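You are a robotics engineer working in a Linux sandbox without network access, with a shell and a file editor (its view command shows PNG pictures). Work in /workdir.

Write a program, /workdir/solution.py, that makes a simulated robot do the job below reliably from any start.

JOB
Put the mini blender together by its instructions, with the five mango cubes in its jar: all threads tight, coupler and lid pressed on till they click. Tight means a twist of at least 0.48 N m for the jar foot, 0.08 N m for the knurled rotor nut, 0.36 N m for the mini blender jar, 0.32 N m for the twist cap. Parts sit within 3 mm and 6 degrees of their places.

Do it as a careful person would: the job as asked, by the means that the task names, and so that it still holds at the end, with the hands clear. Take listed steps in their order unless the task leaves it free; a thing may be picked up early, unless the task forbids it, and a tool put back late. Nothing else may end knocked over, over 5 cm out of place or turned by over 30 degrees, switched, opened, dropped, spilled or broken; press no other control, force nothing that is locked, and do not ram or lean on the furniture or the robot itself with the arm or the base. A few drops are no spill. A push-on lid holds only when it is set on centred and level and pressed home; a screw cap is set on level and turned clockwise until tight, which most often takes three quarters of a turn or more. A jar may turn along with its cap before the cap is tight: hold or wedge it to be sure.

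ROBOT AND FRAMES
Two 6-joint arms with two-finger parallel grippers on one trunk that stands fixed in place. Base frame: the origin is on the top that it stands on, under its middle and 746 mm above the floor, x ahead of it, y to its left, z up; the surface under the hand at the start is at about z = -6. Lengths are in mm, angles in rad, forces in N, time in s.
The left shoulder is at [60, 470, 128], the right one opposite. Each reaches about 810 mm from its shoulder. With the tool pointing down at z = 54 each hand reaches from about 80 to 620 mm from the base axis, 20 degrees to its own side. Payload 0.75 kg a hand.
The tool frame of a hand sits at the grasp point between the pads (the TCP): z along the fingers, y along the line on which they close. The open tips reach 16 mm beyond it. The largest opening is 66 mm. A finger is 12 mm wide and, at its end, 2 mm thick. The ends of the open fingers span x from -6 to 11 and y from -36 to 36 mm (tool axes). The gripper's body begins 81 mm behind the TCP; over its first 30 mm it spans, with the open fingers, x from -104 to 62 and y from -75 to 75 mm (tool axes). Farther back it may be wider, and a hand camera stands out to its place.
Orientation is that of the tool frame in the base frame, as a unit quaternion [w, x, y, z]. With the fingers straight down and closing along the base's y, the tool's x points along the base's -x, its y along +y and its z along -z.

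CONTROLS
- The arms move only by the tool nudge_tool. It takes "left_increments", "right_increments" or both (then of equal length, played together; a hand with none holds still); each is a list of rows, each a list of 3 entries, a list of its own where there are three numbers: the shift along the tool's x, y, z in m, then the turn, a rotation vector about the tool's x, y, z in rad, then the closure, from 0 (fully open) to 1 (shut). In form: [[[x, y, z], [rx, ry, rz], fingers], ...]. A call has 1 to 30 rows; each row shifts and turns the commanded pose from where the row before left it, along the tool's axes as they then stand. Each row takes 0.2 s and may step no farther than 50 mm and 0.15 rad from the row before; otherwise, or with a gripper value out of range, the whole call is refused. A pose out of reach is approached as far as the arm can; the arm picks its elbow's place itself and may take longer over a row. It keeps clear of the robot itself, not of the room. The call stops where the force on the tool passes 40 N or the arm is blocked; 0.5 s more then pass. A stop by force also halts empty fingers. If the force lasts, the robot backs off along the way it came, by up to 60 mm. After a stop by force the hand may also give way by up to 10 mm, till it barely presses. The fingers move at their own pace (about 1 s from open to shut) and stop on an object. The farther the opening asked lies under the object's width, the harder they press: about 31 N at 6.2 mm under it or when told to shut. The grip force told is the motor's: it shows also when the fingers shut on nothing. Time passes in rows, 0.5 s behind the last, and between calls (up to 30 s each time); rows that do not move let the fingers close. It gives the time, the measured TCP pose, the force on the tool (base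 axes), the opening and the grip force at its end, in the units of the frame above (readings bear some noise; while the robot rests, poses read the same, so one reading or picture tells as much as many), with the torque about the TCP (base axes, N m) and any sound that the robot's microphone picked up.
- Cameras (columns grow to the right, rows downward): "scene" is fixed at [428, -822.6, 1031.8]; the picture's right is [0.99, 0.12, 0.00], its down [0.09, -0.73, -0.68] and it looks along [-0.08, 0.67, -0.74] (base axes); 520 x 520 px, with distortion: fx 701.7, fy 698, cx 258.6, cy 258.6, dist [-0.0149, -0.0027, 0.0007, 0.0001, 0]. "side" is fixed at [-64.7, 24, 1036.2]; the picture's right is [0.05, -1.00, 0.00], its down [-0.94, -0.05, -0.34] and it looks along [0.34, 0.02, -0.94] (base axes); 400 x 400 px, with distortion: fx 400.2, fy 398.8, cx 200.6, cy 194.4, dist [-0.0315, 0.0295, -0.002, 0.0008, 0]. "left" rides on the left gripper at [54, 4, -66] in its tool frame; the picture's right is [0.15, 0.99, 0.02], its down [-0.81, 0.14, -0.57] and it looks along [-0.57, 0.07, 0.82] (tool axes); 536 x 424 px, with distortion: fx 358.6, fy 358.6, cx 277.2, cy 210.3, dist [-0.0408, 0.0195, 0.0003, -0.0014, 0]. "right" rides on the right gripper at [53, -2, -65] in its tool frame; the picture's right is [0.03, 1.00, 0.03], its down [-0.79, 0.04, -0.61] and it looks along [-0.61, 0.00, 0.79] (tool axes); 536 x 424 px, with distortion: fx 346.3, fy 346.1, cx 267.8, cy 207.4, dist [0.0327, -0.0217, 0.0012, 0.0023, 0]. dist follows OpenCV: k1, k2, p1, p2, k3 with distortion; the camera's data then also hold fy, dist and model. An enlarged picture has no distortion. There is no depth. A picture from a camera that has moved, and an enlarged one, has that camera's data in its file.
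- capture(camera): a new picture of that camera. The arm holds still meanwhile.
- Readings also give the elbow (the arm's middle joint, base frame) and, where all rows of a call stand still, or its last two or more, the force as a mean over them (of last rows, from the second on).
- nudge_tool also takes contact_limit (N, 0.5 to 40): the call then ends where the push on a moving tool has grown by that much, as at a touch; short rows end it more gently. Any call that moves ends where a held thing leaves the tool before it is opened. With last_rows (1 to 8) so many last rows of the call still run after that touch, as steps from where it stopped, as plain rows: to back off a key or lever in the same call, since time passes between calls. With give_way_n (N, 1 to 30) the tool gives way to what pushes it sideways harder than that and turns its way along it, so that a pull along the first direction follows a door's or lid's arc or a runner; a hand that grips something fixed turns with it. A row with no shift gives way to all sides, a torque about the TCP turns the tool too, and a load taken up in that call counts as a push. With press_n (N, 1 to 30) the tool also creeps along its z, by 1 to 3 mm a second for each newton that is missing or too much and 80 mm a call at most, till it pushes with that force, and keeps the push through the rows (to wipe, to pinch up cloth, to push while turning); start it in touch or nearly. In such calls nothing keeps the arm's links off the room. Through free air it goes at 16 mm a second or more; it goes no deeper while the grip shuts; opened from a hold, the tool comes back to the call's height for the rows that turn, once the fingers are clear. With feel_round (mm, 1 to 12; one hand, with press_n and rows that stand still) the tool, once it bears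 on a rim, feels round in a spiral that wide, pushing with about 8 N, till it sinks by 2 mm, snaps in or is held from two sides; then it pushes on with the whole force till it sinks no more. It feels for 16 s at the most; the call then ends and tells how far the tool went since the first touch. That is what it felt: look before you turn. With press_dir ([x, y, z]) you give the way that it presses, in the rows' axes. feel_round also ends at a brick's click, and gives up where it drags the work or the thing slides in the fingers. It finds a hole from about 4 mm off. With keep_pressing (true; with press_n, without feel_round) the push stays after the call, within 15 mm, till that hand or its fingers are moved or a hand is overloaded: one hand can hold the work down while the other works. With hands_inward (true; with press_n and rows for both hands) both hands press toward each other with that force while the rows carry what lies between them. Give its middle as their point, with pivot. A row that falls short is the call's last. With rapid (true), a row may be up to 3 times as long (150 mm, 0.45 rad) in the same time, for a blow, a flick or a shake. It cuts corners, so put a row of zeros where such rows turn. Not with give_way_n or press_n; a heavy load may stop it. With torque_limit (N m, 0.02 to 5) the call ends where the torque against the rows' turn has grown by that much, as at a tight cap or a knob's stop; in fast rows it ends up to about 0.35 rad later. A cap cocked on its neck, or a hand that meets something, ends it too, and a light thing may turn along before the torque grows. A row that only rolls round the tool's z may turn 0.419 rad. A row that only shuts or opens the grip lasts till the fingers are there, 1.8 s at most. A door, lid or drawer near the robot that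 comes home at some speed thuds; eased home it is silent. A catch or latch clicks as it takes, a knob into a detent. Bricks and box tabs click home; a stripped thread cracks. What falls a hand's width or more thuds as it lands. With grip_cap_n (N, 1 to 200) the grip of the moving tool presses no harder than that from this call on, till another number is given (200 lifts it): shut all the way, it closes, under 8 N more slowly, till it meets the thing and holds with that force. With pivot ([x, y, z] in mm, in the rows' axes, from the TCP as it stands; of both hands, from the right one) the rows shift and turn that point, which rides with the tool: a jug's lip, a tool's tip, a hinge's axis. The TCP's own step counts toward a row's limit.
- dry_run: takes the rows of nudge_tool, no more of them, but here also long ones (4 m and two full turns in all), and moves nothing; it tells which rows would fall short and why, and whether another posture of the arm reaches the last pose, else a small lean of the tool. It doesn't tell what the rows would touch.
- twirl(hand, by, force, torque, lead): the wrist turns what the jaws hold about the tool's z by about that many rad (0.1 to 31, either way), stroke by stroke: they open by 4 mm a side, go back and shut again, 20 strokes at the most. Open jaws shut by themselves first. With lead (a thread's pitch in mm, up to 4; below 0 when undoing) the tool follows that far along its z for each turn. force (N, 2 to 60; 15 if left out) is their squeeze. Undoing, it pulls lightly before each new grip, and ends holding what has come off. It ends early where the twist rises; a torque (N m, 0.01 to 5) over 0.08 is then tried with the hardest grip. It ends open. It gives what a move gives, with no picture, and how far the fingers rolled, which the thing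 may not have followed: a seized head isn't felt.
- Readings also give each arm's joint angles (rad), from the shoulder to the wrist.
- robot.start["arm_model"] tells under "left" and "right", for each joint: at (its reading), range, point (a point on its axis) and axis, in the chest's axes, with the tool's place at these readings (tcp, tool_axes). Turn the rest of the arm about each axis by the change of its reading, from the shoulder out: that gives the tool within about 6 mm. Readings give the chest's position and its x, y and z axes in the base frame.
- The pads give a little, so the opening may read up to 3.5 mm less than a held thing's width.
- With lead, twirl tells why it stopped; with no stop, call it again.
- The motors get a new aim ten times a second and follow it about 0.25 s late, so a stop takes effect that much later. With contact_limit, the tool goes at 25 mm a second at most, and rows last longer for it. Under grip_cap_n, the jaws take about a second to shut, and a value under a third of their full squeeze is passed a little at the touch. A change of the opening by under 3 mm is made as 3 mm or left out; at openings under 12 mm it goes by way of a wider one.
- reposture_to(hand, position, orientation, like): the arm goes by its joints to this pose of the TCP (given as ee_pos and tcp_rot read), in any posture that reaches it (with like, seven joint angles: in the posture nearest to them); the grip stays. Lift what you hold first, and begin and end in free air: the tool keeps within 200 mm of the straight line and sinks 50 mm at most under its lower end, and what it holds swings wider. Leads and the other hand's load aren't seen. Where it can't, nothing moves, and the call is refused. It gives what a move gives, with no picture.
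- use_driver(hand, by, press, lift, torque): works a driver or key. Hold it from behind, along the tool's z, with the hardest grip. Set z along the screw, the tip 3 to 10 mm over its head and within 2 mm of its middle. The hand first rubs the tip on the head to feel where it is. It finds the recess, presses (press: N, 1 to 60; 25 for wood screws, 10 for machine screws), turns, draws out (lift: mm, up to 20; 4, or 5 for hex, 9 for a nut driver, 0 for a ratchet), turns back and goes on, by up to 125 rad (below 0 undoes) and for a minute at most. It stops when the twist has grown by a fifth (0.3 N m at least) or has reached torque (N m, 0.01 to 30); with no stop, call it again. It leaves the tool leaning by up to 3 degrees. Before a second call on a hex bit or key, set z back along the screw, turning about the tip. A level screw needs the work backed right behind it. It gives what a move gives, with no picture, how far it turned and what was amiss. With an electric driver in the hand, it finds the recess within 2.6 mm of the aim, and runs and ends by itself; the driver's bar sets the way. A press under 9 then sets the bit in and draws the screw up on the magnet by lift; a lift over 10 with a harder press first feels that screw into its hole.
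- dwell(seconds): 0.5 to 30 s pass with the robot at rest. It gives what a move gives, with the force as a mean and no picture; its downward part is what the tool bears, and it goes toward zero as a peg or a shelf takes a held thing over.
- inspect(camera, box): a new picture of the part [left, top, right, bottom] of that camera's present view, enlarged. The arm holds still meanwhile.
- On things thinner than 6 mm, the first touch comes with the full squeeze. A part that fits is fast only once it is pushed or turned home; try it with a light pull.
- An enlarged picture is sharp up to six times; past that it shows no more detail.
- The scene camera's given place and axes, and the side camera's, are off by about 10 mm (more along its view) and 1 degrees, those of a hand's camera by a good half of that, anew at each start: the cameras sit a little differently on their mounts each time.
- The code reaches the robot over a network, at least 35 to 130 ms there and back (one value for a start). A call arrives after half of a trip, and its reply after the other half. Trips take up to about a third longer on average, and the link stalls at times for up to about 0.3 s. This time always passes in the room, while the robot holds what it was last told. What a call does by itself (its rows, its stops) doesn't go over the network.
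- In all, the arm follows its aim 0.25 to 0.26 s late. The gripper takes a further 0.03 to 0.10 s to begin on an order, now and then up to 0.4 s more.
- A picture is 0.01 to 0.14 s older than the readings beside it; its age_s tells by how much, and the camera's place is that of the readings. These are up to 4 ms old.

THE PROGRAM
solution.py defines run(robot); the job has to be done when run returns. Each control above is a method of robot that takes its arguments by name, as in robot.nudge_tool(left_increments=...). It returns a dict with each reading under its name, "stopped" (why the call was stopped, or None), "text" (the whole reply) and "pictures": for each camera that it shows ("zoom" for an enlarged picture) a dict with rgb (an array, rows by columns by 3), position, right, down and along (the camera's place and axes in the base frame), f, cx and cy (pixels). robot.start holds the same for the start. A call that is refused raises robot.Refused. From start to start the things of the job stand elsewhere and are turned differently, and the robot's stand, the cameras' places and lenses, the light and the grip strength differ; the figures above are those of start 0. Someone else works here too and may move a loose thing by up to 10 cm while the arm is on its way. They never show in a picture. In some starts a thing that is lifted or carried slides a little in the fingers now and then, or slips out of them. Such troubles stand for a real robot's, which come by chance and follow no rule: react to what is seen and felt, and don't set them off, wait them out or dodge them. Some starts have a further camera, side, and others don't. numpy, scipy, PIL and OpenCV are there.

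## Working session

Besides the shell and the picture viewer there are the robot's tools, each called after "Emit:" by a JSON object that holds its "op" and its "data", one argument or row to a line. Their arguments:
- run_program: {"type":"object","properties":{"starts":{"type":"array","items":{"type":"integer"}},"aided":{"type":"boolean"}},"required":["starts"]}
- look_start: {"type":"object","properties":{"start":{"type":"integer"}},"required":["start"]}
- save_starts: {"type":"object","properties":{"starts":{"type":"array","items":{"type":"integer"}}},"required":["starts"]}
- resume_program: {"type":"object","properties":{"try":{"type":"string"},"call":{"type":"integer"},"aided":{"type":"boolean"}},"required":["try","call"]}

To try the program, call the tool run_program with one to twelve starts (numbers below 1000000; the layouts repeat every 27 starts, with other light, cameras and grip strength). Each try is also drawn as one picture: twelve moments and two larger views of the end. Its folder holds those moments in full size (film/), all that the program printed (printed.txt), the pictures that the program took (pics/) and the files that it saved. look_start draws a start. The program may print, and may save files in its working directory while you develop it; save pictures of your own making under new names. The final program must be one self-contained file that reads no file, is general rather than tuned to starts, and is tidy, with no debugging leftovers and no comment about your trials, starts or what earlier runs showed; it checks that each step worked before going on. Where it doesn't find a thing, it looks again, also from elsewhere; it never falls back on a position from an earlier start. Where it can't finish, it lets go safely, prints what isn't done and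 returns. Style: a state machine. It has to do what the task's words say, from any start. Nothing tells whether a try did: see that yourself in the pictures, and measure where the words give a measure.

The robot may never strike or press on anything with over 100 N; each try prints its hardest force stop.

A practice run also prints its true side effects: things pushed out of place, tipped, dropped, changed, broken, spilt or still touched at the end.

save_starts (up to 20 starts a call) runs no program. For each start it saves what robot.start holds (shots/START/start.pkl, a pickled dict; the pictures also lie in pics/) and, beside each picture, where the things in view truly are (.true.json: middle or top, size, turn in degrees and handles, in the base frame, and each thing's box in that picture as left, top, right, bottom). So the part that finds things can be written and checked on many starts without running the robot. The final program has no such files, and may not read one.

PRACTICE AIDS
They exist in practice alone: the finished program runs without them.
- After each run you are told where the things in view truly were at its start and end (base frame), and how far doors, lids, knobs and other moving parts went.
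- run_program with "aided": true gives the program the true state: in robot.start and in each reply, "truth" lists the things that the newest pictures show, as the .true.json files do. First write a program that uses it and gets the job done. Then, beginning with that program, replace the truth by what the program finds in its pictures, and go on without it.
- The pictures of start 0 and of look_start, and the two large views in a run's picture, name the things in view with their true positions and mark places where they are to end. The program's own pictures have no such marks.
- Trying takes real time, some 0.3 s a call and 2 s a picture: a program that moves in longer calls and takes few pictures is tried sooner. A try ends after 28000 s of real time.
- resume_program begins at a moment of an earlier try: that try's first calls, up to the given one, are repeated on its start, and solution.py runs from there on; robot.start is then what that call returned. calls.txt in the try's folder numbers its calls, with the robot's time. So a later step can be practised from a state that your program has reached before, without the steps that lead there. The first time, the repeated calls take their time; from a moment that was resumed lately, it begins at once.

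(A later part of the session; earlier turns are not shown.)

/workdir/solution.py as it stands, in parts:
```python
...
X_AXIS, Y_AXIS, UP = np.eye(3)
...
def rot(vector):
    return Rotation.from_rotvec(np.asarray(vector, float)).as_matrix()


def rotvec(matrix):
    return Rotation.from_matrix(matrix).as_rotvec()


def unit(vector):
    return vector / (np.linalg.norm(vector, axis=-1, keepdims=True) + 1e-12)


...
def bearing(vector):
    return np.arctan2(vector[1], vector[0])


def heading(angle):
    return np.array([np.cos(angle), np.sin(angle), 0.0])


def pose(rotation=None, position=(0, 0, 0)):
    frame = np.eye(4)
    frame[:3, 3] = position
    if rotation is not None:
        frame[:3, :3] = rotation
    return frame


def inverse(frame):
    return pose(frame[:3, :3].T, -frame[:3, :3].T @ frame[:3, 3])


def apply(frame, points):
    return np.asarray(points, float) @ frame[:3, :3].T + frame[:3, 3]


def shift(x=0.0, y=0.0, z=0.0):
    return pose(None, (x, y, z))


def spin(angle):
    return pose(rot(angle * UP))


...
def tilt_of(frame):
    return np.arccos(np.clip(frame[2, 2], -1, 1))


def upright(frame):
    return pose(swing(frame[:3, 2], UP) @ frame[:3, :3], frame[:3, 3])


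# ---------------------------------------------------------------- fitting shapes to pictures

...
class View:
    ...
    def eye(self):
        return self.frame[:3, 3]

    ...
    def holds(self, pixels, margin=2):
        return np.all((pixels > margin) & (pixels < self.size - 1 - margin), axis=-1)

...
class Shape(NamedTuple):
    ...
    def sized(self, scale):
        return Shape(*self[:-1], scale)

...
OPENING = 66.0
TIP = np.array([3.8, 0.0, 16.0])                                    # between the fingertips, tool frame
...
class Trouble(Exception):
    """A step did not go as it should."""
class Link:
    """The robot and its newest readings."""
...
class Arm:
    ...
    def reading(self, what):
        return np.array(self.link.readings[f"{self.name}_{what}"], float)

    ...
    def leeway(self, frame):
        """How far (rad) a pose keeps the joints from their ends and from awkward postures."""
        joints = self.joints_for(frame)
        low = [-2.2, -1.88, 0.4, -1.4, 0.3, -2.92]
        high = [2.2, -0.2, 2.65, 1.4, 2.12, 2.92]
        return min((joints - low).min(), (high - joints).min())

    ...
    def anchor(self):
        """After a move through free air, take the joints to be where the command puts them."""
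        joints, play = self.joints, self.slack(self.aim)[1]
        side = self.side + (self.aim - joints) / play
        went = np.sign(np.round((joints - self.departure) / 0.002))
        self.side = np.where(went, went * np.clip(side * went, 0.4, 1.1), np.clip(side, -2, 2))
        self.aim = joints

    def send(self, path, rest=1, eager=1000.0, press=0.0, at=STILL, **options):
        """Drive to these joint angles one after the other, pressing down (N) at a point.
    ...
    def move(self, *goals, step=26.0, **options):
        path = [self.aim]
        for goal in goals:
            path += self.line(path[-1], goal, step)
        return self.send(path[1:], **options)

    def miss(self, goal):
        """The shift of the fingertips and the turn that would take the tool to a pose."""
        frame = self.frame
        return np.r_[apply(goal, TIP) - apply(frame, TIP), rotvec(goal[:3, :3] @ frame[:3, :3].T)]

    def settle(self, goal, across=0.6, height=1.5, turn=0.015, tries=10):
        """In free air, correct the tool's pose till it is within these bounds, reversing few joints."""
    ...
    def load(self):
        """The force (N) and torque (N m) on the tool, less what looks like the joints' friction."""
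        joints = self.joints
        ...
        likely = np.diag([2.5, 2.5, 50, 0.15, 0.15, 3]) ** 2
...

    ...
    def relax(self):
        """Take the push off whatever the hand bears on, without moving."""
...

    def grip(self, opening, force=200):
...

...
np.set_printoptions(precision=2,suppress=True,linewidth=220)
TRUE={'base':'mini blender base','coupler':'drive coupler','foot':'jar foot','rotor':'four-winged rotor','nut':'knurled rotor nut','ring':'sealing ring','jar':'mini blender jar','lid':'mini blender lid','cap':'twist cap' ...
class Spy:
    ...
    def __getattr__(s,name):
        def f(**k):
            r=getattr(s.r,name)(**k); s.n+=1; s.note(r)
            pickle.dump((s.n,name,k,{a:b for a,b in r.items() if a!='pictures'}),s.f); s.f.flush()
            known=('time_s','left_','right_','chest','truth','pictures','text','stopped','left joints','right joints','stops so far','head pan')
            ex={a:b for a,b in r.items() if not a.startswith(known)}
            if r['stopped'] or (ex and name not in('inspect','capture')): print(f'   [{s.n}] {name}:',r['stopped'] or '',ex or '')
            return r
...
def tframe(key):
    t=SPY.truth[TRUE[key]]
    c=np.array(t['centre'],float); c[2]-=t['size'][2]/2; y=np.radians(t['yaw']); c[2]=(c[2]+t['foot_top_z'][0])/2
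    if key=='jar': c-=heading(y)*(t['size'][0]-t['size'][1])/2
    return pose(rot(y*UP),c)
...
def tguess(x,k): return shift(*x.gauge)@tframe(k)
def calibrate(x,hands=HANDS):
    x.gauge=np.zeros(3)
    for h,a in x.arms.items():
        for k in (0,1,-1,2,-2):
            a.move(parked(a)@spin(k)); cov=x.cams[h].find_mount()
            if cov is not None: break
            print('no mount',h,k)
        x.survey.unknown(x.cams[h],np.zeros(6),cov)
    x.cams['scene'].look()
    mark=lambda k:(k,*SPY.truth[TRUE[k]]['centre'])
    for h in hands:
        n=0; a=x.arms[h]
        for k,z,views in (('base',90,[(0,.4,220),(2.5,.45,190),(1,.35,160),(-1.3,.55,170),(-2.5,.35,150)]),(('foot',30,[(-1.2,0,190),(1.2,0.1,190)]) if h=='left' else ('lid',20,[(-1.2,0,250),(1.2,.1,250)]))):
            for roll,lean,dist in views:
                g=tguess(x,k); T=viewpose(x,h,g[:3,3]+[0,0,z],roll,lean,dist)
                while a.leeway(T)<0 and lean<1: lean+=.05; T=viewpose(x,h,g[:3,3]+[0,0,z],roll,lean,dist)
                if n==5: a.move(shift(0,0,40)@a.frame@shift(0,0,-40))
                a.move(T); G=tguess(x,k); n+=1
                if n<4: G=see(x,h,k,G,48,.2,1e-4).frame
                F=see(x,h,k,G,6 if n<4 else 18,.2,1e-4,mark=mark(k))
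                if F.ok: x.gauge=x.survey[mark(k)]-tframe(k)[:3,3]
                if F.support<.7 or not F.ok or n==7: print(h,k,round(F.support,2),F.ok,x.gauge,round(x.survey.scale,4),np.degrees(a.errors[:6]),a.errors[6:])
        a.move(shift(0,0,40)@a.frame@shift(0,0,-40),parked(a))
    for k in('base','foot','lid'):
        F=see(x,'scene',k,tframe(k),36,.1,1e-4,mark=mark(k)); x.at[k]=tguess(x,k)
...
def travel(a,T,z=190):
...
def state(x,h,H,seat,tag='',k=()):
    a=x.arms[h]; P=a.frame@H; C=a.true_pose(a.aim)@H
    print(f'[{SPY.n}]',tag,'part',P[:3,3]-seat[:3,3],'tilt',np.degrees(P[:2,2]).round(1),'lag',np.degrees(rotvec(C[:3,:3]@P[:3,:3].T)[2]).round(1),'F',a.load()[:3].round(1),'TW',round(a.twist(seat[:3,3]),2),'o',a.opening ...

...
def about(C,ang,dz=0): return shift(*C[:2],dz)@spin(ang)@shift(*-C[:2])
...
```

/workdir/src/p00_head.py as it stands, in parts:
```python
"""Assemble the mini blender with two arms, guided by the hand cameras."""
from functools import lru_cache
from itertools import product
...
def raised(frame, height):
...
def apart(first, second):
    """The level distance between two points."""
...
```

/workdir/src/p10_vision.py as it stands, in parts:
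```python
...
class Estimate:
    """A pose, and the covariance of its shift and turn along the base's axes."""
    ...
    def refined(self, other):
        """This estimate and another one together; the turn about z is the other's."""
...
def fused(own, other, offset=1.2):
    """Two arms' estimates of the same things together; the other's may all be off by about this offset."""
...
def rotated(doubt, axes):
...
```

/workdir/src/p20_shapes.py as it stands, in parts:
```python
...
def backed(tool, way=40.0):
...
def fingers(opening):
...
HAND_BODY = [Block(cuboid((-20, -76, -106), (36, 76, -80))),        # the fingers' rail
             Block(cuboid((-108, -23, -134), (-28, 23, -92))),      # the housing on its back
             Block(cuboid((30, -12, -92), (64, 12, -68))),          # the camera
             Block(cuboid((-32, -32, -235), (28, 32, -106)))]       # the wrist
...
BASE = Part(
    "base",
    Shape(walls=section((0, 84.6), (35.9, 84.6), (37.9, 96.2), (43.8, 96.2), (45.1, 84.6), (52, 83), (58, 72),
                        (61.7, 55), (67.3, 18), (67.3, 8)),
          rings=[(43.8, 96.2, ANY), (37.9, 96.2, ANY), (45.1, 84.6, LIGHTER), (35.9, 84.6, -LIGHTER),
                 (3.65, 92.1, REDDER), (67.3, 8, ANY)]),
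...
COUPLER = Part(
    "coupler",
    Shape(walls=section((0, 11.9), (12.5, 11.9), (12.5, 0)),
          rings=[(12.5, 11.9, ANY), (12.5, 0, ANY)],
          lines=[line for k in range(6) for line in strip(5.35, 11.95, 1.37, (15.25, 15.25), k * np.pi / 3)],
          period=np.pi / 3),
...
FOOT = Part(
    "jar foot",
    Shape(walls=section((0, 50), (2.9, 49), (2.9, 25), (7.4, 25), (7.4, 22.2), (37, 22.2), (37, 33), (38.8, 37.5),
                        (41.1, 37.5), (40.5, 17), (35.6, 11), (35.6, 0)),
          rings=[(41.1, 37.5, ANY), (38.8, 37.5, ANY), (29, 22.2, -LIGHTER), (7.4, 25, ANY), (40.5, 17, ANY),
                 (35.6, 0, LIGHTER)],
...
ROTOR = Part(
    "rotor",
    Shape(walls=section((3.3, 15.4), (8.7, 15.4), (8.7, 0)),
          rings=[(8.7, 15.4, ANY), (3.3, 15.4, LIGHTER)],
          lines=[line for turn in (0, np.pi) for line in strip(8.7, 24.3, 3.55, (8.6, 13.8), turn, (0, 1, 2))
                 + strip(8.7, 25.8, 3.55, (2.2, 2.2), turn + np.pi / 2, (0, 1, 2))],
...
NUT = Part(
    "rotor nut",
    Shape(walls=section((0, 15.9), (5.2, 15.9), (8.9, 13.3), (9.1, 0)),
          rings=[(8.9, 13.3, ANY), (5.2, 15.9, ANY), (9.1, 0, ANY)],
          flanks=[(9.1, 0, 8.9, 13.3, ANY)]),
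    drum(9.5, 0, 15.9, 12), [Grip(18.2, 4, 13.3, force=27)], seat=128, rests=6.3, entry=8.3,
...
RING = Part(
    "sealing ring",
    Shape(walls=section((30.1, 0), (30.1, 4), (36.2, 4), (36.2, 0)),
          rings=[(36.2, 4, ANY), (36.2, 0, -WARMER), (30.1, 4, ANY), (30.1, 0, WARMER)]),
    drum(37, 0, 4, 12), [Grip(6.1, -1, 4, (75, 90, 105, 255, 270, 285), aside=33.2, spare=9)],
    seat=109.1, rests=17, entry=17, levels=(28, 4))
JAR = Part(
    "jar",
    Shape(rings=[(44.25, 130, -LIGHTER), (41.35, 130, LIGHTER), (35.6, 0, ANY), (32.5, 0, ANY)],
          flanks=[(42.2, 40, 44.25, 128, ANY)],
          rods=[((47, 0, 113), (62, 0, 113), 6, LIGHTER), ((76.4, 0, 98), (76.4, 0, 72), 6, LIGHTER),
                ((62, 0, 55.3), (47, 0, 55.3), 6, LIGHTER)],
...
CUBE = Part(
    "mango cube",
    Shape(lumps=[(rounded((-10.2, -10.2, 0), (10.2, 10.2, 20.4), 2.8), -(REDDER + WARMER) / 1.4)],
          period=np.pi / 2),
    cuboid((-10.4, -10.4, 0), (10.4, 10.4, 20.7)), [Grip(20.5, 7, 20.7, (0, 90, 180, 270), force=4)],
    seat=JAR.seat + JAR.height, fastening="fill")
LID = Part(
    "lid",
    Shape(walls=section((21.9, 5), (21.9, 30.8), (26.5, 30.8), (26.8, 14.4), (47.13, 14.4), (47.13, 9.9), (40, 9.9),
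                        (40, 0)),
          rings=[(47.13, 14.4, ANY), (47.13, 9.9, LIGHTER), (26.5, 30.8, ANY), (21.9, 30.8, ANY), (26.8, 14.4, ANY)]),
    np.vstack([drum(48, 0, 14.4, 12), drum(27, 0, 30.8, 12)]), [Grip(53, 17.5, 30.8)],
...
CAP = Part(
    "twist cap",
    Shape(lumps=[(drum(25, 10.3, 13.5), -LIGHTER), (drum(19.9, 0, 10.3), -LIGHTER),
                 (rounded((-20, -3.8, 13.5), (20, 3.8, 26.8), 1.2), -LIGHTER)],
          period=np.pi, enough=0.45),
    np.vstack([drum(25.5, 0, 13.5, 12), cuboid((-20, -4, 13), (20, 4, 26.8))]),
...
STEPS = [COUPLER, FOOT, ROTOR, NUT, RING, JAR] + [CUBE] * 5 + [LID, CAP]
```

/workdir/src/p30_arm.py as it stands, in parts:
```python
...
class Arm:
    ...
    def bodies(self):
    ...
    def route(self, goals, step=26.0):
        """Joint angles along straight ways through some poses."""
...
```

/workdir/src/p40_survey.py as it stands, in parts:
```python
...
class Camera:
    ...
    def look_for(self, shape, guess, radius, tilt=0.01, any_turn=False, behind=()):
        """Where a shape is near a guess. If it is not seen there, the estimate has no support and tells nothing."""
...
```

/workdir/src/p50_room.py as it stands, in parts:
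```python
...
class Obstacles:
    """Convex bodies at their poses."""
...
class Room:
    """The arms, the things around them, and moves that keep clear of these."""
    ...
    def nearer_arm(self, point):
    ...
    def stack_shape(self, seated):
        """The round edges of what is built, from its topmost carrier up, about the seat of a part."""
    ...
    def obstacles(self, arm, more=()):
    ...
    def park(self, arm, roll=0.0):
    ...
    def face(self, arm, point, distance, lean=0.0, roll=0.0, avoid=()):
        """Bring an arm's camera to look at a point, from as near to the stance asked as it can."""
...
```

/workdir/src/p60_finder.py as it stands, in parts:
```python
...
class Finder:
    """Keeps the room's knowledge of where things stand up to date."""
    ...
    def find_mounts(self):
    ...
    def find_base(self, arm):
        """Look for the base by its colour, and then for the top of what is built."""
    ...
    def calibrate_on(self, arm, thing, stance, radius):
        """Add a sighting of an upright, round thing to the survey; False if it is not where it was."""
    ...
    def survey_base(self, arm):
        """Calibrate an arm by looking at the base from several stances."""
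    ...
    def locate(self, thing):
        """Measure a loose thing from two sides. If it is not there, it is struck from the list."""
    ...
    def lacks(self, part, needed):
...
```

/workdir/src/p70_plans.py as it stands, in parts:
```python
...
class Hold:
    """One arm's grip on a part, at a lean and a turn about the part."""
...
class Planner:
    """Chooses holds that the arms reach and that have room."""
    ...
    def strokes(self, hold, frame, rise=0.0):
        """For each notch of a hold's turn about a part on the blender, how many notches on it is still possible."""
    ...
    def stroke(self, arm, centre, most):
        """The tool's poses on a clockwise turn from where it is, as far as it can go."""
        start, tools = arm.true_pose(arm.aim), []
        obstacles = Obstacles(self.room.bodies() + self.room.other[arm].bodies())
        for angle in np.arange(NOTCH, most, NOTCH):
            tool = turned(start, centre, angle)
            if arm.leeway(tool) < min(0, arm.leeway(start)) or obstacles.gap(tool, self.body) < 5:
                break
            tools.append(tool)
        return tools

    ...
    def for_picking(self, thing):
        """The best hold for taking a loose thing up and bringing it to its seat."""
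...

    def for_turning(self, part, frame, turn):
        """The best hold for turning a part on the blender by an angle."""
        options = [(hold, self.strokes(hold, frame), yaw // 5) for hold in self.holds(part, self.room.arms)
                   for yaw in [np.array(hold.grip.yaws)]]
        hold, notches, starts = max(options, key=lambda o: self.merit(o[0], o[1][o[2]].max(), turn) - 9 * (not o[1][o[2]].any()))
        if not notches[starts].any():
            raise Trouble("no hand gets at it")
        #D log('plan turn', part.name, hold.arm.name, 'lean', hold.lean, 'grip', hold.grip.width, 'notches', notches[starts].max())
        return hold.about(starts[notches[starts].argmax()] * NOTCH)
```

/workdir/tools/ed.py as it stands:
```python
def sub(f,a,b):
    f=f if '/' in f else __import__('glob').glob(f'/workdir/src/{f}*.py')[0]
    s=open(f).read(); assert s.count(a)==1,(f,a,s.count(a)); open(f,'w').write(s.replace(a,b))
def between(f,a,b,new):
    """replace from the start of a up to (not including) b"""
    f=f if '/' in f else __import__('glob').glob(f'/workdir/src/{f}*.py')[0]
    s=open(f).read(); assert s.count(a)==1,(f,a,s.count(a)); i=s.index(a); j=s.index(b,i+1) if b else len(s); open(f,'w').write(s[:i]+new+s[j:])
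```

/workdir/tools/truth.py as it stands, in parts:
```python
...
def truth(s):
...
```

```bash
cd /workdir; cat > /tmp/e.py <<'E'
exec(open('/workdir/tools/ed.py').read())
sub('p00','from functools import','from copy import copy\nfrom functools import')
between('p70','    def for_turning(',None,'''    def for_placing(self, hold):
        """The turn with which a held part is best set on its seat: with room to screw, and in the other hand's view."""
        part, seat = hold.part, self.room.seat(hold.part)
        notches = self.strokes(hold, seat, part.entry + 4)
        sight = unit((self.room.other[hold.arm].frame - seat)[:2, 3])

        def merit(k):
            tool = seat @ spin(k * NOTCH) @ hold.tool
            return (self.merit(hold, notches[k], part.turn) + min(hold.arm.leeway(tool), 0.3)
                    - 18 / part.reach * abs(tool[:2, 1] @ sight))

        if not notches.any():
            raise Trouble("its seat is out of reach")
        return spin(max(np.flatnonzero(notches), key=merit) * NOTCH)

    def for_turning(self, part, frame, turn):
        """The best hold for turning a part on the blender by an angle."""
        options = [(self.merit(hold, notches[yaw // 5], turn), hold, yaw) for hold in self.holds(part, self.room.arms)
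                   for notches in [self.strokes(hold, frame)] for yaw in hold.grip.yaws if notches[yaw // 5] > 2]
        if not options:
            raise Trouble("no hand gets at it")
        _, hold, yaw = max(options, key=lambda option: option[0])
        #D log('plan turn', part.name, hold.arm.name, 'lean', hold.lean, 'grip', hold.grip.width, 'merit', _)
        return hold.about(np.radians(yaw))

    def for_steadying(self, part, turner, tools):
        """The other hand's hold on a part under the one being turned, clear of most of the turning hand's poses."""
        room, seat, options = self.room, self.room.seat(part), []
        turning = [Obstacles([(block, tool) for block in HAND_BODY + fingers(turner.loose)]) for tool in tools[::2]]
        for lean in (-0.9, -1.1, -1.3):
            hold = Hold(room.other[turner.arm], part, part.grips[0], lean, room.scale)
            skin = np.vstack([self.body] + [finger.skin for finger in fingers(hold.opening)])
            for k in np.flatnonzero(self.strokes(hold, seat)):
                option = hold.about(k * NOTCH)
                gaps = np.minimum.accumulate([hand.gap(seat @ option.tool, skin) for hand in turning])
                if gaps[0] > 0:
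                    options.append((np.clip(gaps, -1, 8).sum() + hold.arm.leeway(seat @ option.tool) + lean, option))
        if not options:
            raise Trouble(f"the other hand does not get at the {part.name}")
        return max(options, key=lambda option: option[0])[1]

    def for_filling(self, arm, opening):
        """The hold that reaches farthest into the jar with the fingers opened so far."""
        seat = self.room.seat(JAR)
        options = [hold.about(bearing(seat[:3, 3] - arm.shoulder)) for hold in self.holds(JAR, [arm])
                   if hold.opening > opening + 8]
        for hold in sorted(options, key=lambda hold: hold.grip.tip):
            if min(arm.leeway(backed(seat @ hold.tool, way)) for way in (0, hold.way + 15)) > 0:
                return hold
        raise Trouble("the jar is out of reach")


''')
sub('p70','''        obstacles = Obstacles(self.room.bodies() + self.room.other[arm].bodies())
''','''        things, other_hand, skin = Obstacles(self.room.bodies()), Obstacles(self.room.other[arm].bodies()), arm.skin
''')
sub('p70','''            if arm.leeway(tool) < min(0, arm.leeway(start)) or obstacles.gap(tool, self.body) < 5:
''','''            if arm.leeway(tool) < -0.03 or things.gap(tool, self.body) < 5 or other_hand.gap(tool, skin) < 0:
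''')
E
python3 /tmp/e.py
cat > src/p80_job.py <<'E'
# ---------------------------------------------------------------- the job

MOST_TROUBLES = 6                           # for one part
TORQUE_STOP = "torque"


class Job:
    """A state machine: each state is a method that returns the next one."""

    def __init__(self, robot):
        self.link = Link(robot)
        self.room = Room(self.link)
        self.finder, self.planner = Finder(self.room), Planner(self.room)
        self.to_do = list(STEPS)
        self.gripping = []                  # the holds that are shut on something
        self.hold = None                    # the newest hold on the part in work
        self.in_hand = None                 # that part's pose in the tool frame
        self.begin_part()

    def begin_part(self):
        self.thing = None                   # the part in work, where it was last let go or seen
        self.set_in = False                 # whether it has been set on its seat
        self.turned = 0.0
        self.troubles = 0

    @property
    def part(self):
        return self.to_do[0]

    @property
    def arm(self):
        return self.hold.arm

    def work(self, state):
        while state:
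            #D enter(self, state)
            try:
                state = state()
            except Trouble as trouble:
                print(f"{self.part.name}, {state.__name__}: {trouble}")
                self.troubles += 1
                state = self.recover if self.troubles < MOST_TROUBLES else self.finish

    # ------------------------------------------------------------ handling

    def take(self, hold, frame):
        """Shut a hand on a part that stands still; returns the part's pose in the tool frame."""
        arm, part = hold.arm, hold.part
        arm.jaws = hold.loose
        self.room.travel(arm, backed(frame @ hold.tool, hold.way))
        seen = self.room.cameras[arm].look_for(part.shape.sized(self.room.scale), frame, 7)
        if not seen.support:
            raise Trouble("it is not where it was")
        frame = upright(Estimate(frame, [1.5, 1.5, 1, 0.002, 0.002, 0.1]).refined(seen).frame)
        #D log('take', part.name, off(part, frame))
        tool = frame @ hold.tool
        arm.settle(backed(tool, hold.way - 8), 1.5, 3, 0.03)
        for way in (6, 0):
            arm.move(backed(tool, way), 5)
            if np.linalg.norm(arm.miss(backed(tool, way))[:3]) > 7:
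                raise Trouble("the fingers met something")
            if way:
                arm.settle(backed(tool, way), 0.8, 1.2)
        in_hand = inverse(arm.frame) @ frame
        in_hand[1, 3] = inverse(hold.tool)[1, 3]
        #D log('  miss', arm.miss(tool)[:3])
        self.gripping.append(hold)
        arm.grip(OPENING if hold.grip.inside else 0, hold.grip.force)
        #D log('  gripped', arm.opening, round(hold.opening, 1), arm.reading('grip_force'), arm.miss(tool)[:3])
        if not hold.grip.holds(arm.opening, hold.opening):
            raise Trouble("the fingers missed it")
        return in_hand

    def let_go(self):
        """Open the hands that grip something, and draw them back."""
        holds, self.gripping = self.gripping, []
        for hold in holds:
            hold.arm.relax()
        for hold in holds:
            hold.arm.load = hold.arm.load[:0]
            hold.arm.grip(hold.loose)
        for hold in holds[::-1]:
            hold.arm.anchor()
            hold.arm.move(backed(hold.arm.frame, hold.way), 6)

    def watch(self, arm):
        """Bring an arm's camera to look at the seat from beside the other hand's work."""
        seat = self.room.seat(self.part)
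        lifted = raised(seat, self.part.grips[0].tip)
        return self.room.face(arm, seat[:3, 3] + 10 * UP, 320, 0.5, avoid=[(WORKSPACE, lifted)])

    def find_seat(self, arm):
        """Make sure with one arm's camera of where the blender stands."""
        room = self.room
        for _ in range(3):
            found = self.watch(arm).look_for(room.stack_shape(self.part), room.seat(self.part), 20)
            if found.support:
                room.base.frame = shift(*found.place[:2], room.base.place[2])
                return
            self.finder.find_base(arm)
        raise Trouble("its seat is not to be seen")

    def held(self):
        """Where the held part should be by now."""
        tool = self.arm.frame
        frame, lever = tool @ self.in_hand, np.eye(6)
        lever[:3, 3:] = np.cross(np.eye(3), frame[:3, 3] - apply(tool, TIP)).T
        return Estimate(frame, lever @ rotated(np.diag([2, 0.5, 2, 0.02, 0.05, 0.03]) ** 2, tool[:3, :3]) @ lever.T)

    def measure(self, expected, radius=6):
        """Where the part and its seat are, by both cameras."""
        room = self.room
        shape, stack = self.part.shape.sized(room.scale), room.stack_shape(self.part)
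        seat = Estimate(room.seat(self.part), [4, 4, 1.2, 0.006, 0.006, 0.1])
        own, other = [[camera.look_for(shape, expected.frame, radius, 0.08, behind=[(stack, seat.frame)]),
                       camera.look_for(stack, seat.frame, radius + 4, behind=[(shape, expected.frame)])]
                      for camera in (room.cameras[self.arm], room.cameras[room.other[self.arm]])]
        part, seat = fused([expected.refined(own[0]), seat.refined(own[1])], other)
        room.base.frame = shift(*seat.place - self.part.seat * room.scale * UP)
        #D measured(self, expected, own, other, part, seat)
        return part, seat

    # ------------------------------------------------------------ states

    def calibrate(self):
        room = self.room
        self.finder.find_mounts()
        self.finder.find_base(room.arms[0])
        for arm in room.arms:
            self.finder.survey_base(arm)
            room.park(arm)
        room.table = room.base.place[2]
        room.fixtures.append((LEAFLET, room.base.frame))
        return self.take_stock

    def take_stock(self):
        room = self.room
        self.finder.take_stock(self.to_do)
        if not self.finder.lacks(JAR, self.to_do):
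            room.floor = TRAYS, shift(z=room.table)
        for thing in [thing for thing in room.loose if thing.part in (FOOT, LID)]:
            for roll in (-1.2, 1.2):
                self.finder.calibrate_on(room.nearer_arm(thing.place), thing, (210, 0.05, roll), 18)
        room.base.frame = shift(*room.survey[room.base])
        return self.find

    def find(self):
        room, last_seen = self.room, [self.thing.place[:2]] if self.thing else []
        for _ in range(4):
            self.finder.take_stock([self.part], last_seen)
            things = [thing for thing in room.loose if thing.part is self.part]
            if not things:
                break
            self.thing = things[0]
            if self.finder.locate(self.thing):
                return self.pick
            last_seen = [self.thing.place[:2]]
        raise Trouble("it is not to be found")

    def pick(self):
        room = self.room
        self.hold = self.planner.for_picking(self.thing)
        self.find_seat(room.other[self.arm])
        self.in_hand = self.take(self.hold, self.thing.frame)
        room.loose.remove(self.thing)
        self.arm.load = apply(self.in_hand, self.part.body.skin * room.scale)
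        self.arm.move(raised(self.arm.frame, 30), 8)
        return self.fill if self.part is CUBE else self.place

    def place(self):
        """Line the held part up over its seat, and lower it till it bears on it."""
        room, arm, part = self.room, self.arm, self.part
        turn = self.planner.for_placing(self.hold)

        def above(height):
            return raised(room.seat(part) @ turn @ inverse(self.in_hand), height * room.scale)

        room.travel(arm, above(part.entry + 22))
        for look in range(5):
            found, seat = self.measure(self.held())
            if not seat.support or not found.support:
                raise Trouble("it is not seen over its seat")
            self.in_hand = inverse(arm.frame) @ found.frame
            if look and apart(found.place, seat.place) < 0.8:
                break
            arm.move(above(part.entry + 4), 5)
            arm.settle(above(part.entry + 4), 0.5)
        self.link.heard = ""
        loosely = part.rests == part.entry
        for height in np.arange(part.rests - (0 if loosely else 5), part.entry + 2, 5)[::-1]:
            arm.move(above(height), 2)
            reached = -arm.miss(above(0))[2] / room.scale
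            #D log('  lower', round(height, 1), 'reached', round(reached, 1), arm.miss(above(0))[:2], arm.reading('wrist_force'), truly(part))
            if reached > height + 4.5:
                break
        if reached > max((part.rests + part.entry) / 2, part.rests + 2.5 * loosely) + 0.5:
            raise Trouble("it does not go in")
        self.set_in = True
        return getattr(self, part.fastening)

    def lay(self):
        return self.check

    def press(self):
        arm, joints = self.arm, self.arm.joints
        for force in (12, 20, 26, 32):
            if "snap" in self.link.heard or arm.send([joints], 3, 0, force, self.held().place):
                break
            #D log('  press', force, self.link.heard, arm.reading('wrist_force'), (self.held().frame - self.room.seat(self.part))[:3, 3])
        if "snap" not in self.link.heard:
            raise Trouble("it does not click")
        return self.check

    def screw(self):
        """One stroke: briskly till the twist rises, then slowly till it is tight."""
        arm, part, start = self.arm, self.part, self.arm.joints
        centre = apply(arm.frame @ self.in_hand, self.hold.grip.tip * UP)
        arm.go([start], eager=0, press=part.push, at=centre)
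        if part is CAP:
            steadying = self.planner.for_steadying(LID, self.hold, self.planner.stroke(arm, centre, part.turn))
            self.take(steadying, self.room.seat(LID))
        stopped = None
        for most, limit, rows in ((2 * np.pi, part.twist / 2, 1), (0.9, part.twist, 4)):
            path = arm.route(self.planner.stroke(arm, centre, most))
            path = [step for ends in zip([arm.aim] + path, path) for step in np.linspace(*ends, rows + 1)[1:]]
            before = arm.frame
            stopped = arm.send(path, press=part.push, at=centre, torque_limit=limit)
            self.turned += (0.3 - rotvec(arm.frame[:3, :3] @ before[:3, :3].T)[2]) % (2 * np.pi) - 0.3
            #D log('  stroke', len(path), stopped, 'turned', round(np.degrees(self.turned)), 'M', arm.reading('torque'), 'F', arm.reading('wrist_force'), arm.opening, (self.held().frame - self.room.seat(part))[:3, 3], truly(part))
            if not stopped:
                break
            if TORQUE_STOP not in stopped:
                raise Trouble(stopped)
            arm.go([arm.joints], eager=0, press=part.push, at=centre)
        if stopped:
            return self.check
        if self.turned > 1.3 * part.turn + 4:
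            self.turned = 0.0
            raise Trouble("it does not get tight")
        return self.regrip

    def release(self):
        """Let the part go where it is set in; returns where it and its seat are seen then."""
        if self.hold in self.gripping:
            self.thing.frame = upright(self.held().frame)
            if self.part.fastening == "lay":
                self.thing.frame[2, 3] = self.room.seat(self.part)[2, 3]
        self.let_go()
        found, seat = self.measure(Estimate(self.thing.frame, [4, 4, 4, 0.05, 0.05, 1]), 8)
        if not found.support:
            self.set_in = False
            raise Trouble("it is not on its seat")
        self.thing.frame = upright(found.frame)
        return found, seat

    def regrip(self):
        self.release()
        watcher = self.room.other[self.arm]
        self.hold = self.planner.for_turning(self.part, self.thing.frame, max(self.part.turn - self.turned, 0.8))
        if self.arm is watcher:
            self.watch(self.room.other[watcher])
        self.in_hand = self.take(self.hold, self.thing.frame)
        return getattr(self, self.part.fastening)

    def check(self):
        found, seat = self.release()
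        aside = apart(found.place, seat.place) if seat.support else 0
        if aside > 3 or found.place[2] - seat.place[2] > 2.2 or tilt_of(found.frame) > 0.1:
            raise Trouble("it does not sit right")
        self.room.built.append(self.part)
        return self.go_on

    def fill(self):
        """Lower a cube into the jar and let it go there."""
        room, arm = self.room, self.arm
        opening = self.hold.opening + 6
        mouth = self.planner.for_filling(arm, opening)
        room.travel(arm, backed(room.seat(JAR) @ mouth.tool, mouth.way + 15))
        if not self.measure(self.held())[1].support:
            raise Trouble("the jar is not where it was")
        tool = room.seat(JAR) @ mouth.tool
        arm.settle(backed(tool, mouth.way), 1.5, 3, 0.03)
        arm.move(tool, 6)
        if not self.hold.grip.holds(arm.opening, self.hold.opening):
            raise Trouble("it is no longer in the fingers")
        self.hold.loose, self.hold.way = opening, mouth.way
        self.let_go()
        return self.go_on

    def go_on(self):
        self.to_do.pop(0)
        self.begin_part()
        return self.find if self.to_do else self.finish

    def recover(self):
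        room = self.room
        if not room.fixtures[-1][0] is LEAFLET:
            return self.calibrate
        if self.set_in:
            return self.regrip
        if self.gripping and self.hold.grip.holds(self.arm.opening, self.hold.opening) and self.thing not in room.loose:
            self.arm.move(raised(self.arm.frame, 25), 6)
            self.find_seat(room.other[self.arm])
            return self.fill if self.part is CUBE else self.place
        if self.gripping and self.thing not in room.loose:
            self.thing.frame = self.held().frame
        elif self.hold and not self.gripping:
            self.arm.move(backed(self.arm.frame), 8)
        self.let_go()
        return self.find

    def finish(self):
        """Put down what is still held, take the hands away and tell what is left."""
        room = self.room
        try:
            if self.gripping and not self.set_in:
                tool = self.thing.frame @ inverse(self.in_hand)
                room.travel(self.arm, raised(tool, 30))
                self.arm.move(tool, 5)
            self.let_go()
            for arm in room.arms:
                room.park(arm)
        except Trouble as trouble:
            print(f"The hands could not be taken away: {trouble}")
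        print("Not done: " + ", ".join(part.name for part in self.to_do) if self.to_do else "The blender is together.")


def run(robot):
    job = Job(robot)
    job.work(job.calibrate)
E
cat > tools/dev.py <<'E'


# ---------------------------------------------------------------- DEV HARNESS (not in the final program)
import pickle, sys, os, types, time, builtins, traceback
np.set_printoptions(precision=2,suppress=True,linewidth=240)
TRUE={BASE:'mini blender base',COUPLER:'drive coupler',FOOT:'jar foot',ROTOR:'four-winged rotor',NUT:'knurled rotor nut',RING:'sealing ring',JAR:'mini blender jar',LID:'mini blender lid',CAP:'twist cap',CUBE:'mango cube'}
SPY=None; LOGF=None; RESUME=None; STOP=None; FIX=None; T0=time.time()
class Done(Exception): pass
def log(*a):
    if LOGF is None: return builtins.print(*a)
    builtins.print(f'[{SPY.n}]',*a,file=LOGF,flush=True)
def print(*a):
    builtins.print(*a)
    if LOGF: log('!!',*a)
class Spy:
    def __init__(s,robot,n=0):
        s.r=robot; s.start=robot.start; s.Refused=robot.Refused; s.n=n; s.truth={}; s.cubes=[]; s.note(robot.start); s.f=open('log.pkl','wb'); s.v=open('views.pkl','wb'); s.pics=0; s.t=0
    def note(s,r):
        for t in r.get('truth') or []:
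            s.truth[t['name']]=t
            if t['name']=='mango cube': s.cubes=[c for c in s.cubes if np.linalg.norm(np.subtract(c['centre'],t['centre']))>12]+[t]
    def __getattr__(s,name):
        def f(**k):
            r=getattr(s.r,name)(**k); s.n+=1; s.note(r); s.pics+=name in('inspect','capture'); s.t=r.get('time_s',s.t)
            pickle.dump((s.n,name,k,{a:b for a,b in r.items() if a not in('pictures','text')}),s.f); s.f.flush()
            known=('time_s','left_','right_','chest','truth','pictures','text','stopped','left joints','right joints','stops so far','head pan')
            ex={a:b for a,b in r.items() if not a.startswith(known)}
            if r['stopped'] or (ex and name not in('inspect','capture')): log('   >>',name,r['stopped'] or '',ex or '')
            return r
        return f
def true_frame(t):
    c=np.array(t['centre'],float); c[2]-=t['size'][2]/2; y=np.radians(t['yaw']); c[2]=(c[2]+t['foot_top_z'][0])/2
    if t['name']=='mini blender jar': c-=heading(y)*(t['size'][0]-t['size'][1])/2
    return pose(rot(y*UP),c)
def off(part,frame):
    T=SPY.cubes if part is CUBE else [SPY.truth[TRUE[part]]] if TRUE[part] in SPY.truth else []
    if not T: return f'at {frame[:3,3].round(1)}'
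    return f'at {frame[:3,3].round(1)} off {min((frame[:3,3]-true_frame(t)[:3,3] for t in T),key=np.linalg.norm).round(1)}'
def truly(part):
    t,b=SPY.truth.get(TRUE[part]),SPY.truth.get(TRUE[BASE])
    if not t or not b: return ''
    l=SPY.truth.get(TRUE[LID]) if part is CAP else None
    return f"TRUE {((true_frame(t)-true_frame(b))[:3,3]-part.seat*JOB.room.scale*UP).round(1)} yaw {t['yaw']:.0f} tilt {t['tilt']} base yaw {b['yaw']:.0f} tilt {b['tilt']} {b['centre'][:2]}"+(f" lid yaw {l['yaw']:.0f}" if l else '')
def measured(job,expected,own,other,part,seat):
    rel=lambda a,b:f'{(a.place-b.place).round(1)}({a.support:.2f})' if a.support else '--'
    log('  measure',job.part.name,'rel',(part.place-seat.place).round(1),'tilt',np.degrees(part.frame[:2,2]).round(1),'| moved',(part.place-expected.place).round(1),'own',rel(own[0],part),rel(own[1],seat),'other',rel(other[0],part),rel(other[1],seat),truly(job.part))
def named(o):
    for k,v in globals().items():
        if v is o: return k
class _P(pickle.Pickler):
    def persistent_id(s,o):
        if o is SPY: return 'robot'
        if isinstance(o,(type,types.FunctionType)) and globals().get(o.__name__) is o and o.__module__==_P.__module__: return o.__name__
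        if isinstance(o,(Part,Block)): return named(o)
        if isinstance(o,np.ndarray) and o.size>100000: return 'None'
class _U(pickle.Unpickler):
    def persistent_load(s,p): return SPY if p=='robot' else globals().get(p)
def keep(view,**k):
    B=[(b.faces,f) if isinstance(b,Block) else (b,f) for b,f in view.blockers]
    _P(SPY.v).dump(dict(n=SPY.n,pic=SPY.pics-1,frame=view.frame,blockers=B,truth=dict(SPY.truth),cubes=SPY.cubes,state=STATE,part=JOB.to_do and JOB.part,built=list(JOB.room.built),scale=JOB.room.scale,**k)); SPY.v.flush()
def seen(camera,view,shape,guess,found,radius,tilt,any_turn):
    kind=[p for p in TRUE if p.shape.rings is shape.rings and p.shape.lumps is shape.lumps]
    keep(view,kind=kind[0] if kind else None,shape=None if kind else shape,guess=guess,found=found,args=(radius,tilt,any_turn),hand=camera.arm.name)
    if found.support<shape.enough: log('   unseen',camera.arm.name,kind[0].name if kind else 'stack',round(found.support,2))
def scanned(view,centre,hints): keep(view,kind='scan',centre=centre,hints=hints)
def draw(view,items,name): pass
def enter(job,state):
    global JOB,STATE
    JOB=job; STATE=state.__name__
    os.makedirs('ck',exist_ok=True)
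    if not os.path.exists(f'ck/{SPY.n}.pkl'):
        with open(f'ck/{SPY.n}.pkl','wb') as f: _P(f).dump((job,state.__name__))
    tag=f"{job.part.name if job.to_do else ''}:{STATE}"
    log('==',tag,f'sim {SPY.t:.0f}s real {time.time()-T0:.0f}s cpu {time.process_time():.0f}s')
    if STOP and STOP in tag and SPY.n>(RESUME[1] if RESUME else 0): raise Done
def run(robot):
    global SPY,LOGF
    LOGF=open('dev.txt','w'); SPY=Spy(robot,RESUME[1] if RESUME else 0)
    if RESUME:
        job,state=_U(open(f'/workdir/runs/{RESUME[0]}/ck/{RESUME[1]}.pkl','rb')).load()
        if FIX: state=FIX(job) or state
    else: job,state=Job(SPY),'calibrate'
    try: job.work(getattr(job,state))
    except Done: pass
    except Exception: log(traceback.format_exc()); raise
E
cat > tools/build.sh <<'E'
#!/bin/bash
# build.sh final | build.sh ["python lines appended to the dev build"]
cd /workdir
if [ "$1" = final ]; then cat src/p[0-9]*.py | grep -v '^ *#D ' > solution.py
else (cat src/p[0-9]*.py | sed 's/^\( *\)#D /\1/'; cat tools/dev.py; printf '%s\n' "$@") > solution.py; fi
python3 -m py_compile solution.py && rm -rf __pycache__
E
tools/build.sh "STOP=':find'" && python3 -c "exec(open('solution.py').read())"
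```

```text
(no output)
```

Emit:
{"op": "run_program", "data": {
  "starts": [34,0],
  "aided": true
}}

```text
start 34: the program ran to its end; ended at 179 s after 108 calls; force stops 0; side effects: none; picture: runs/044_start34/film.png
truly, at the start (base frame, mm): mini blender base middle [294.0, -11.0, 39.0], turned 177.0 degrees; four-winged rotor middle [276.0, 337.0, 2.0], turned 75.0 degrees; sealing ring middle [427.0, 283.0, 20.0], turned 52.0 degrees; mango cube middle [159.0, -295.0, 12.0], turned 159.0 degrees; mango cube middle [176.0, -244.0, 12.0], turned -73.0 degrees; mango cube middle [216.0, -302.0, 12.0], turned 142.0 degrees; mango cube middle [225.0, -244.0, 12.0], turned -2.0 degrees; mango cube middle [54.0, -276.0, 1.0], turned -156.0 degrees; drive coupler middle [250.0, 180.0, 2.0], turned -131.0 degrees; jar foot middle [408.0, 184.0, 19.0], turned -74.0 degrees; knurled rotor nut middle [263.0, 254.0, 2.0], turned -76.0 degrees; mini blender jar middle [354.0, -190.0, 60.0], turned 122.0 degrees; mini blender lid middle [209.0, -168.0, 10.0], turned 120.0 degrees; twist cap middle [342.0, -320.0, 8.0], turned 164.0 degrees; mini blender leaflet middle [547.0, -38.0, 114.0], turned -99.0 degrees; blender jar tray middle [263.0, -228.0, -3.0], turned -95.0 degrees
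truly, at the end (base frame, mm): mini blender base middle [294.0, -11.0, 39.0], turned 177.0 degrees; four-winged rotor middle [276.0, 337.0, 2.0], turned 75.0 degrees; sealing ring middle [427.0, 283.0, 20.0], turned 52.0 degrees; mango cube middle [159.0, -295.0, 12.0], turned 159.0 degrees; mango cube middle [176.0, -244.0, 12.0], turned -73.0 degrees; mango cube middle [216.0, -302.0, 12.0], turned 142.0 degrees; mango cube middle [225.0, -244.0, 12.0], turned -2.0 degrees; mango cube middle [54.0, -276.0, 1.0], turned -156.0 degrees; drive coupler middle [250.0, 180.0, 2.0], turned -131.0 degrees; jar foot middle [408.0, 184.0, 19.0], turned -74.0 degrees; knurled rotor nut middle [263.0, 254.0, 2.0], turned -76.0 degrees; mini blender jar middle [354.0, -190.0, 60.0], turned 122.0 degrees; mini blender lid middle [209.0, -168.0, 10.0], turned 120.0 degrees; twist cap middle [342.0, -320.0, 8.0], turned 164.0 degrees; green mango bottle middle [140.0, -639.0, 59.0], turned -52.0 degrees; small fruit board middle [211.0, -283.0, -2.0], turned 85.0 degrees
coupler, take_stock: stopped in row 5 (left hand): the arm was blocked (upper arm on something outside); the commanded pose is now the measured one

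start 0: the program ran to its end; ended at 212 s after 106 calls; force stops 0; side effects: none; picture: runs/044_start0/film.png
truly, at the start (base frame, mm): mini blender base middle [422.0, 70.0, 44.0], turned 29.0 degrees; four-winged rotor middle [278.0, 427.0, 6.0], turned -37.0 degrees; sealing ring middle [397.0, 428.0, 24.0], turned 96.0 degrees; mango cube middle [245.0, -271.0, 17.0], turned 174.0 degrees; mango cube middle [261.0, -228.0, 17.0], turned -22.0 degrees; mango cube middle [324.0, -269.0, 17.0], turned -99.0 degrees; mango cube middle [320.0, -225.0, 17.0], turned 128.0 degrees; mango cube middle [175.0, -216.0, 5.0], turned -157.0 degrees; drive coupler middle [233.0, 281.0, 6.0], turned 69.0 degrees; jar foot middle [385.0, 316.0, 24.0], turned 12.0 degrees; knurled rotor nut middle [267.0, 364.0, 6.0], turned -156.0 degrees; mini blender jar middle [442.0, -147.0, 65.0], turned -53.0 degrees; mini blender lid middle [290.0, -126.0, 14.0], turned -42.0 degrees; twist cap middle [440.0, -245.0, 12.0], turned -26.0 degrees; small fruit board middle [310.0, -244.0, 2.0], turned 91.0 degrees; blender jar tray middle [358.0, -182.0, 1.0], turned -89.0 degrees
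truly, at the end (base frame, mm): mini blender base middle [422.0, 70.0, 44.0], turned 29.0 degrees; four-winged rotor middle [278.0, 427.0, 6.0], turned -37.0 degrees; sealing ring middle [397.0, 428.0, 24.0], turned 96.0 degrees; mango cube middle [245.0, -271.0, 17.0], turned 174.0 degrees; mango cube middle [261.0, -228.0, 17.0], turned -22.0 degrees; mango cube middle [324.0, -269.0, 17.0], turned -99.0 degrees; mango cube middle [320.0, -225.0, 17.0], turned 128.0 degrees; mango cube middle [175.0, -216.0, 5.0], turned -157.0 degrees; drive coupler middle [233.0, 281.0, 6.0], turned 69.0 degrees; jar foot middle [385.0, 316.0, 24.0], turned 12.0 degrees; knurled rotor nut middle [267.0, 364.0, 6.0], turned -156.0 degrees; mini blender jar middle [442.0, -147.0, 65.0], turned -53.0 degrees; mini blender lid middle [290.0, -126.0, 14.0], turned -42.0 degrees; twist cap middle [440.0, -245.0, 12.0], turned -26.0 degrees; blender jar tray middle [358.0, -182.0, 1.0], turned -89.0 degrees; small fruit board middle [310.0, -244.0, 2.0], turned 91.0 degrees
```

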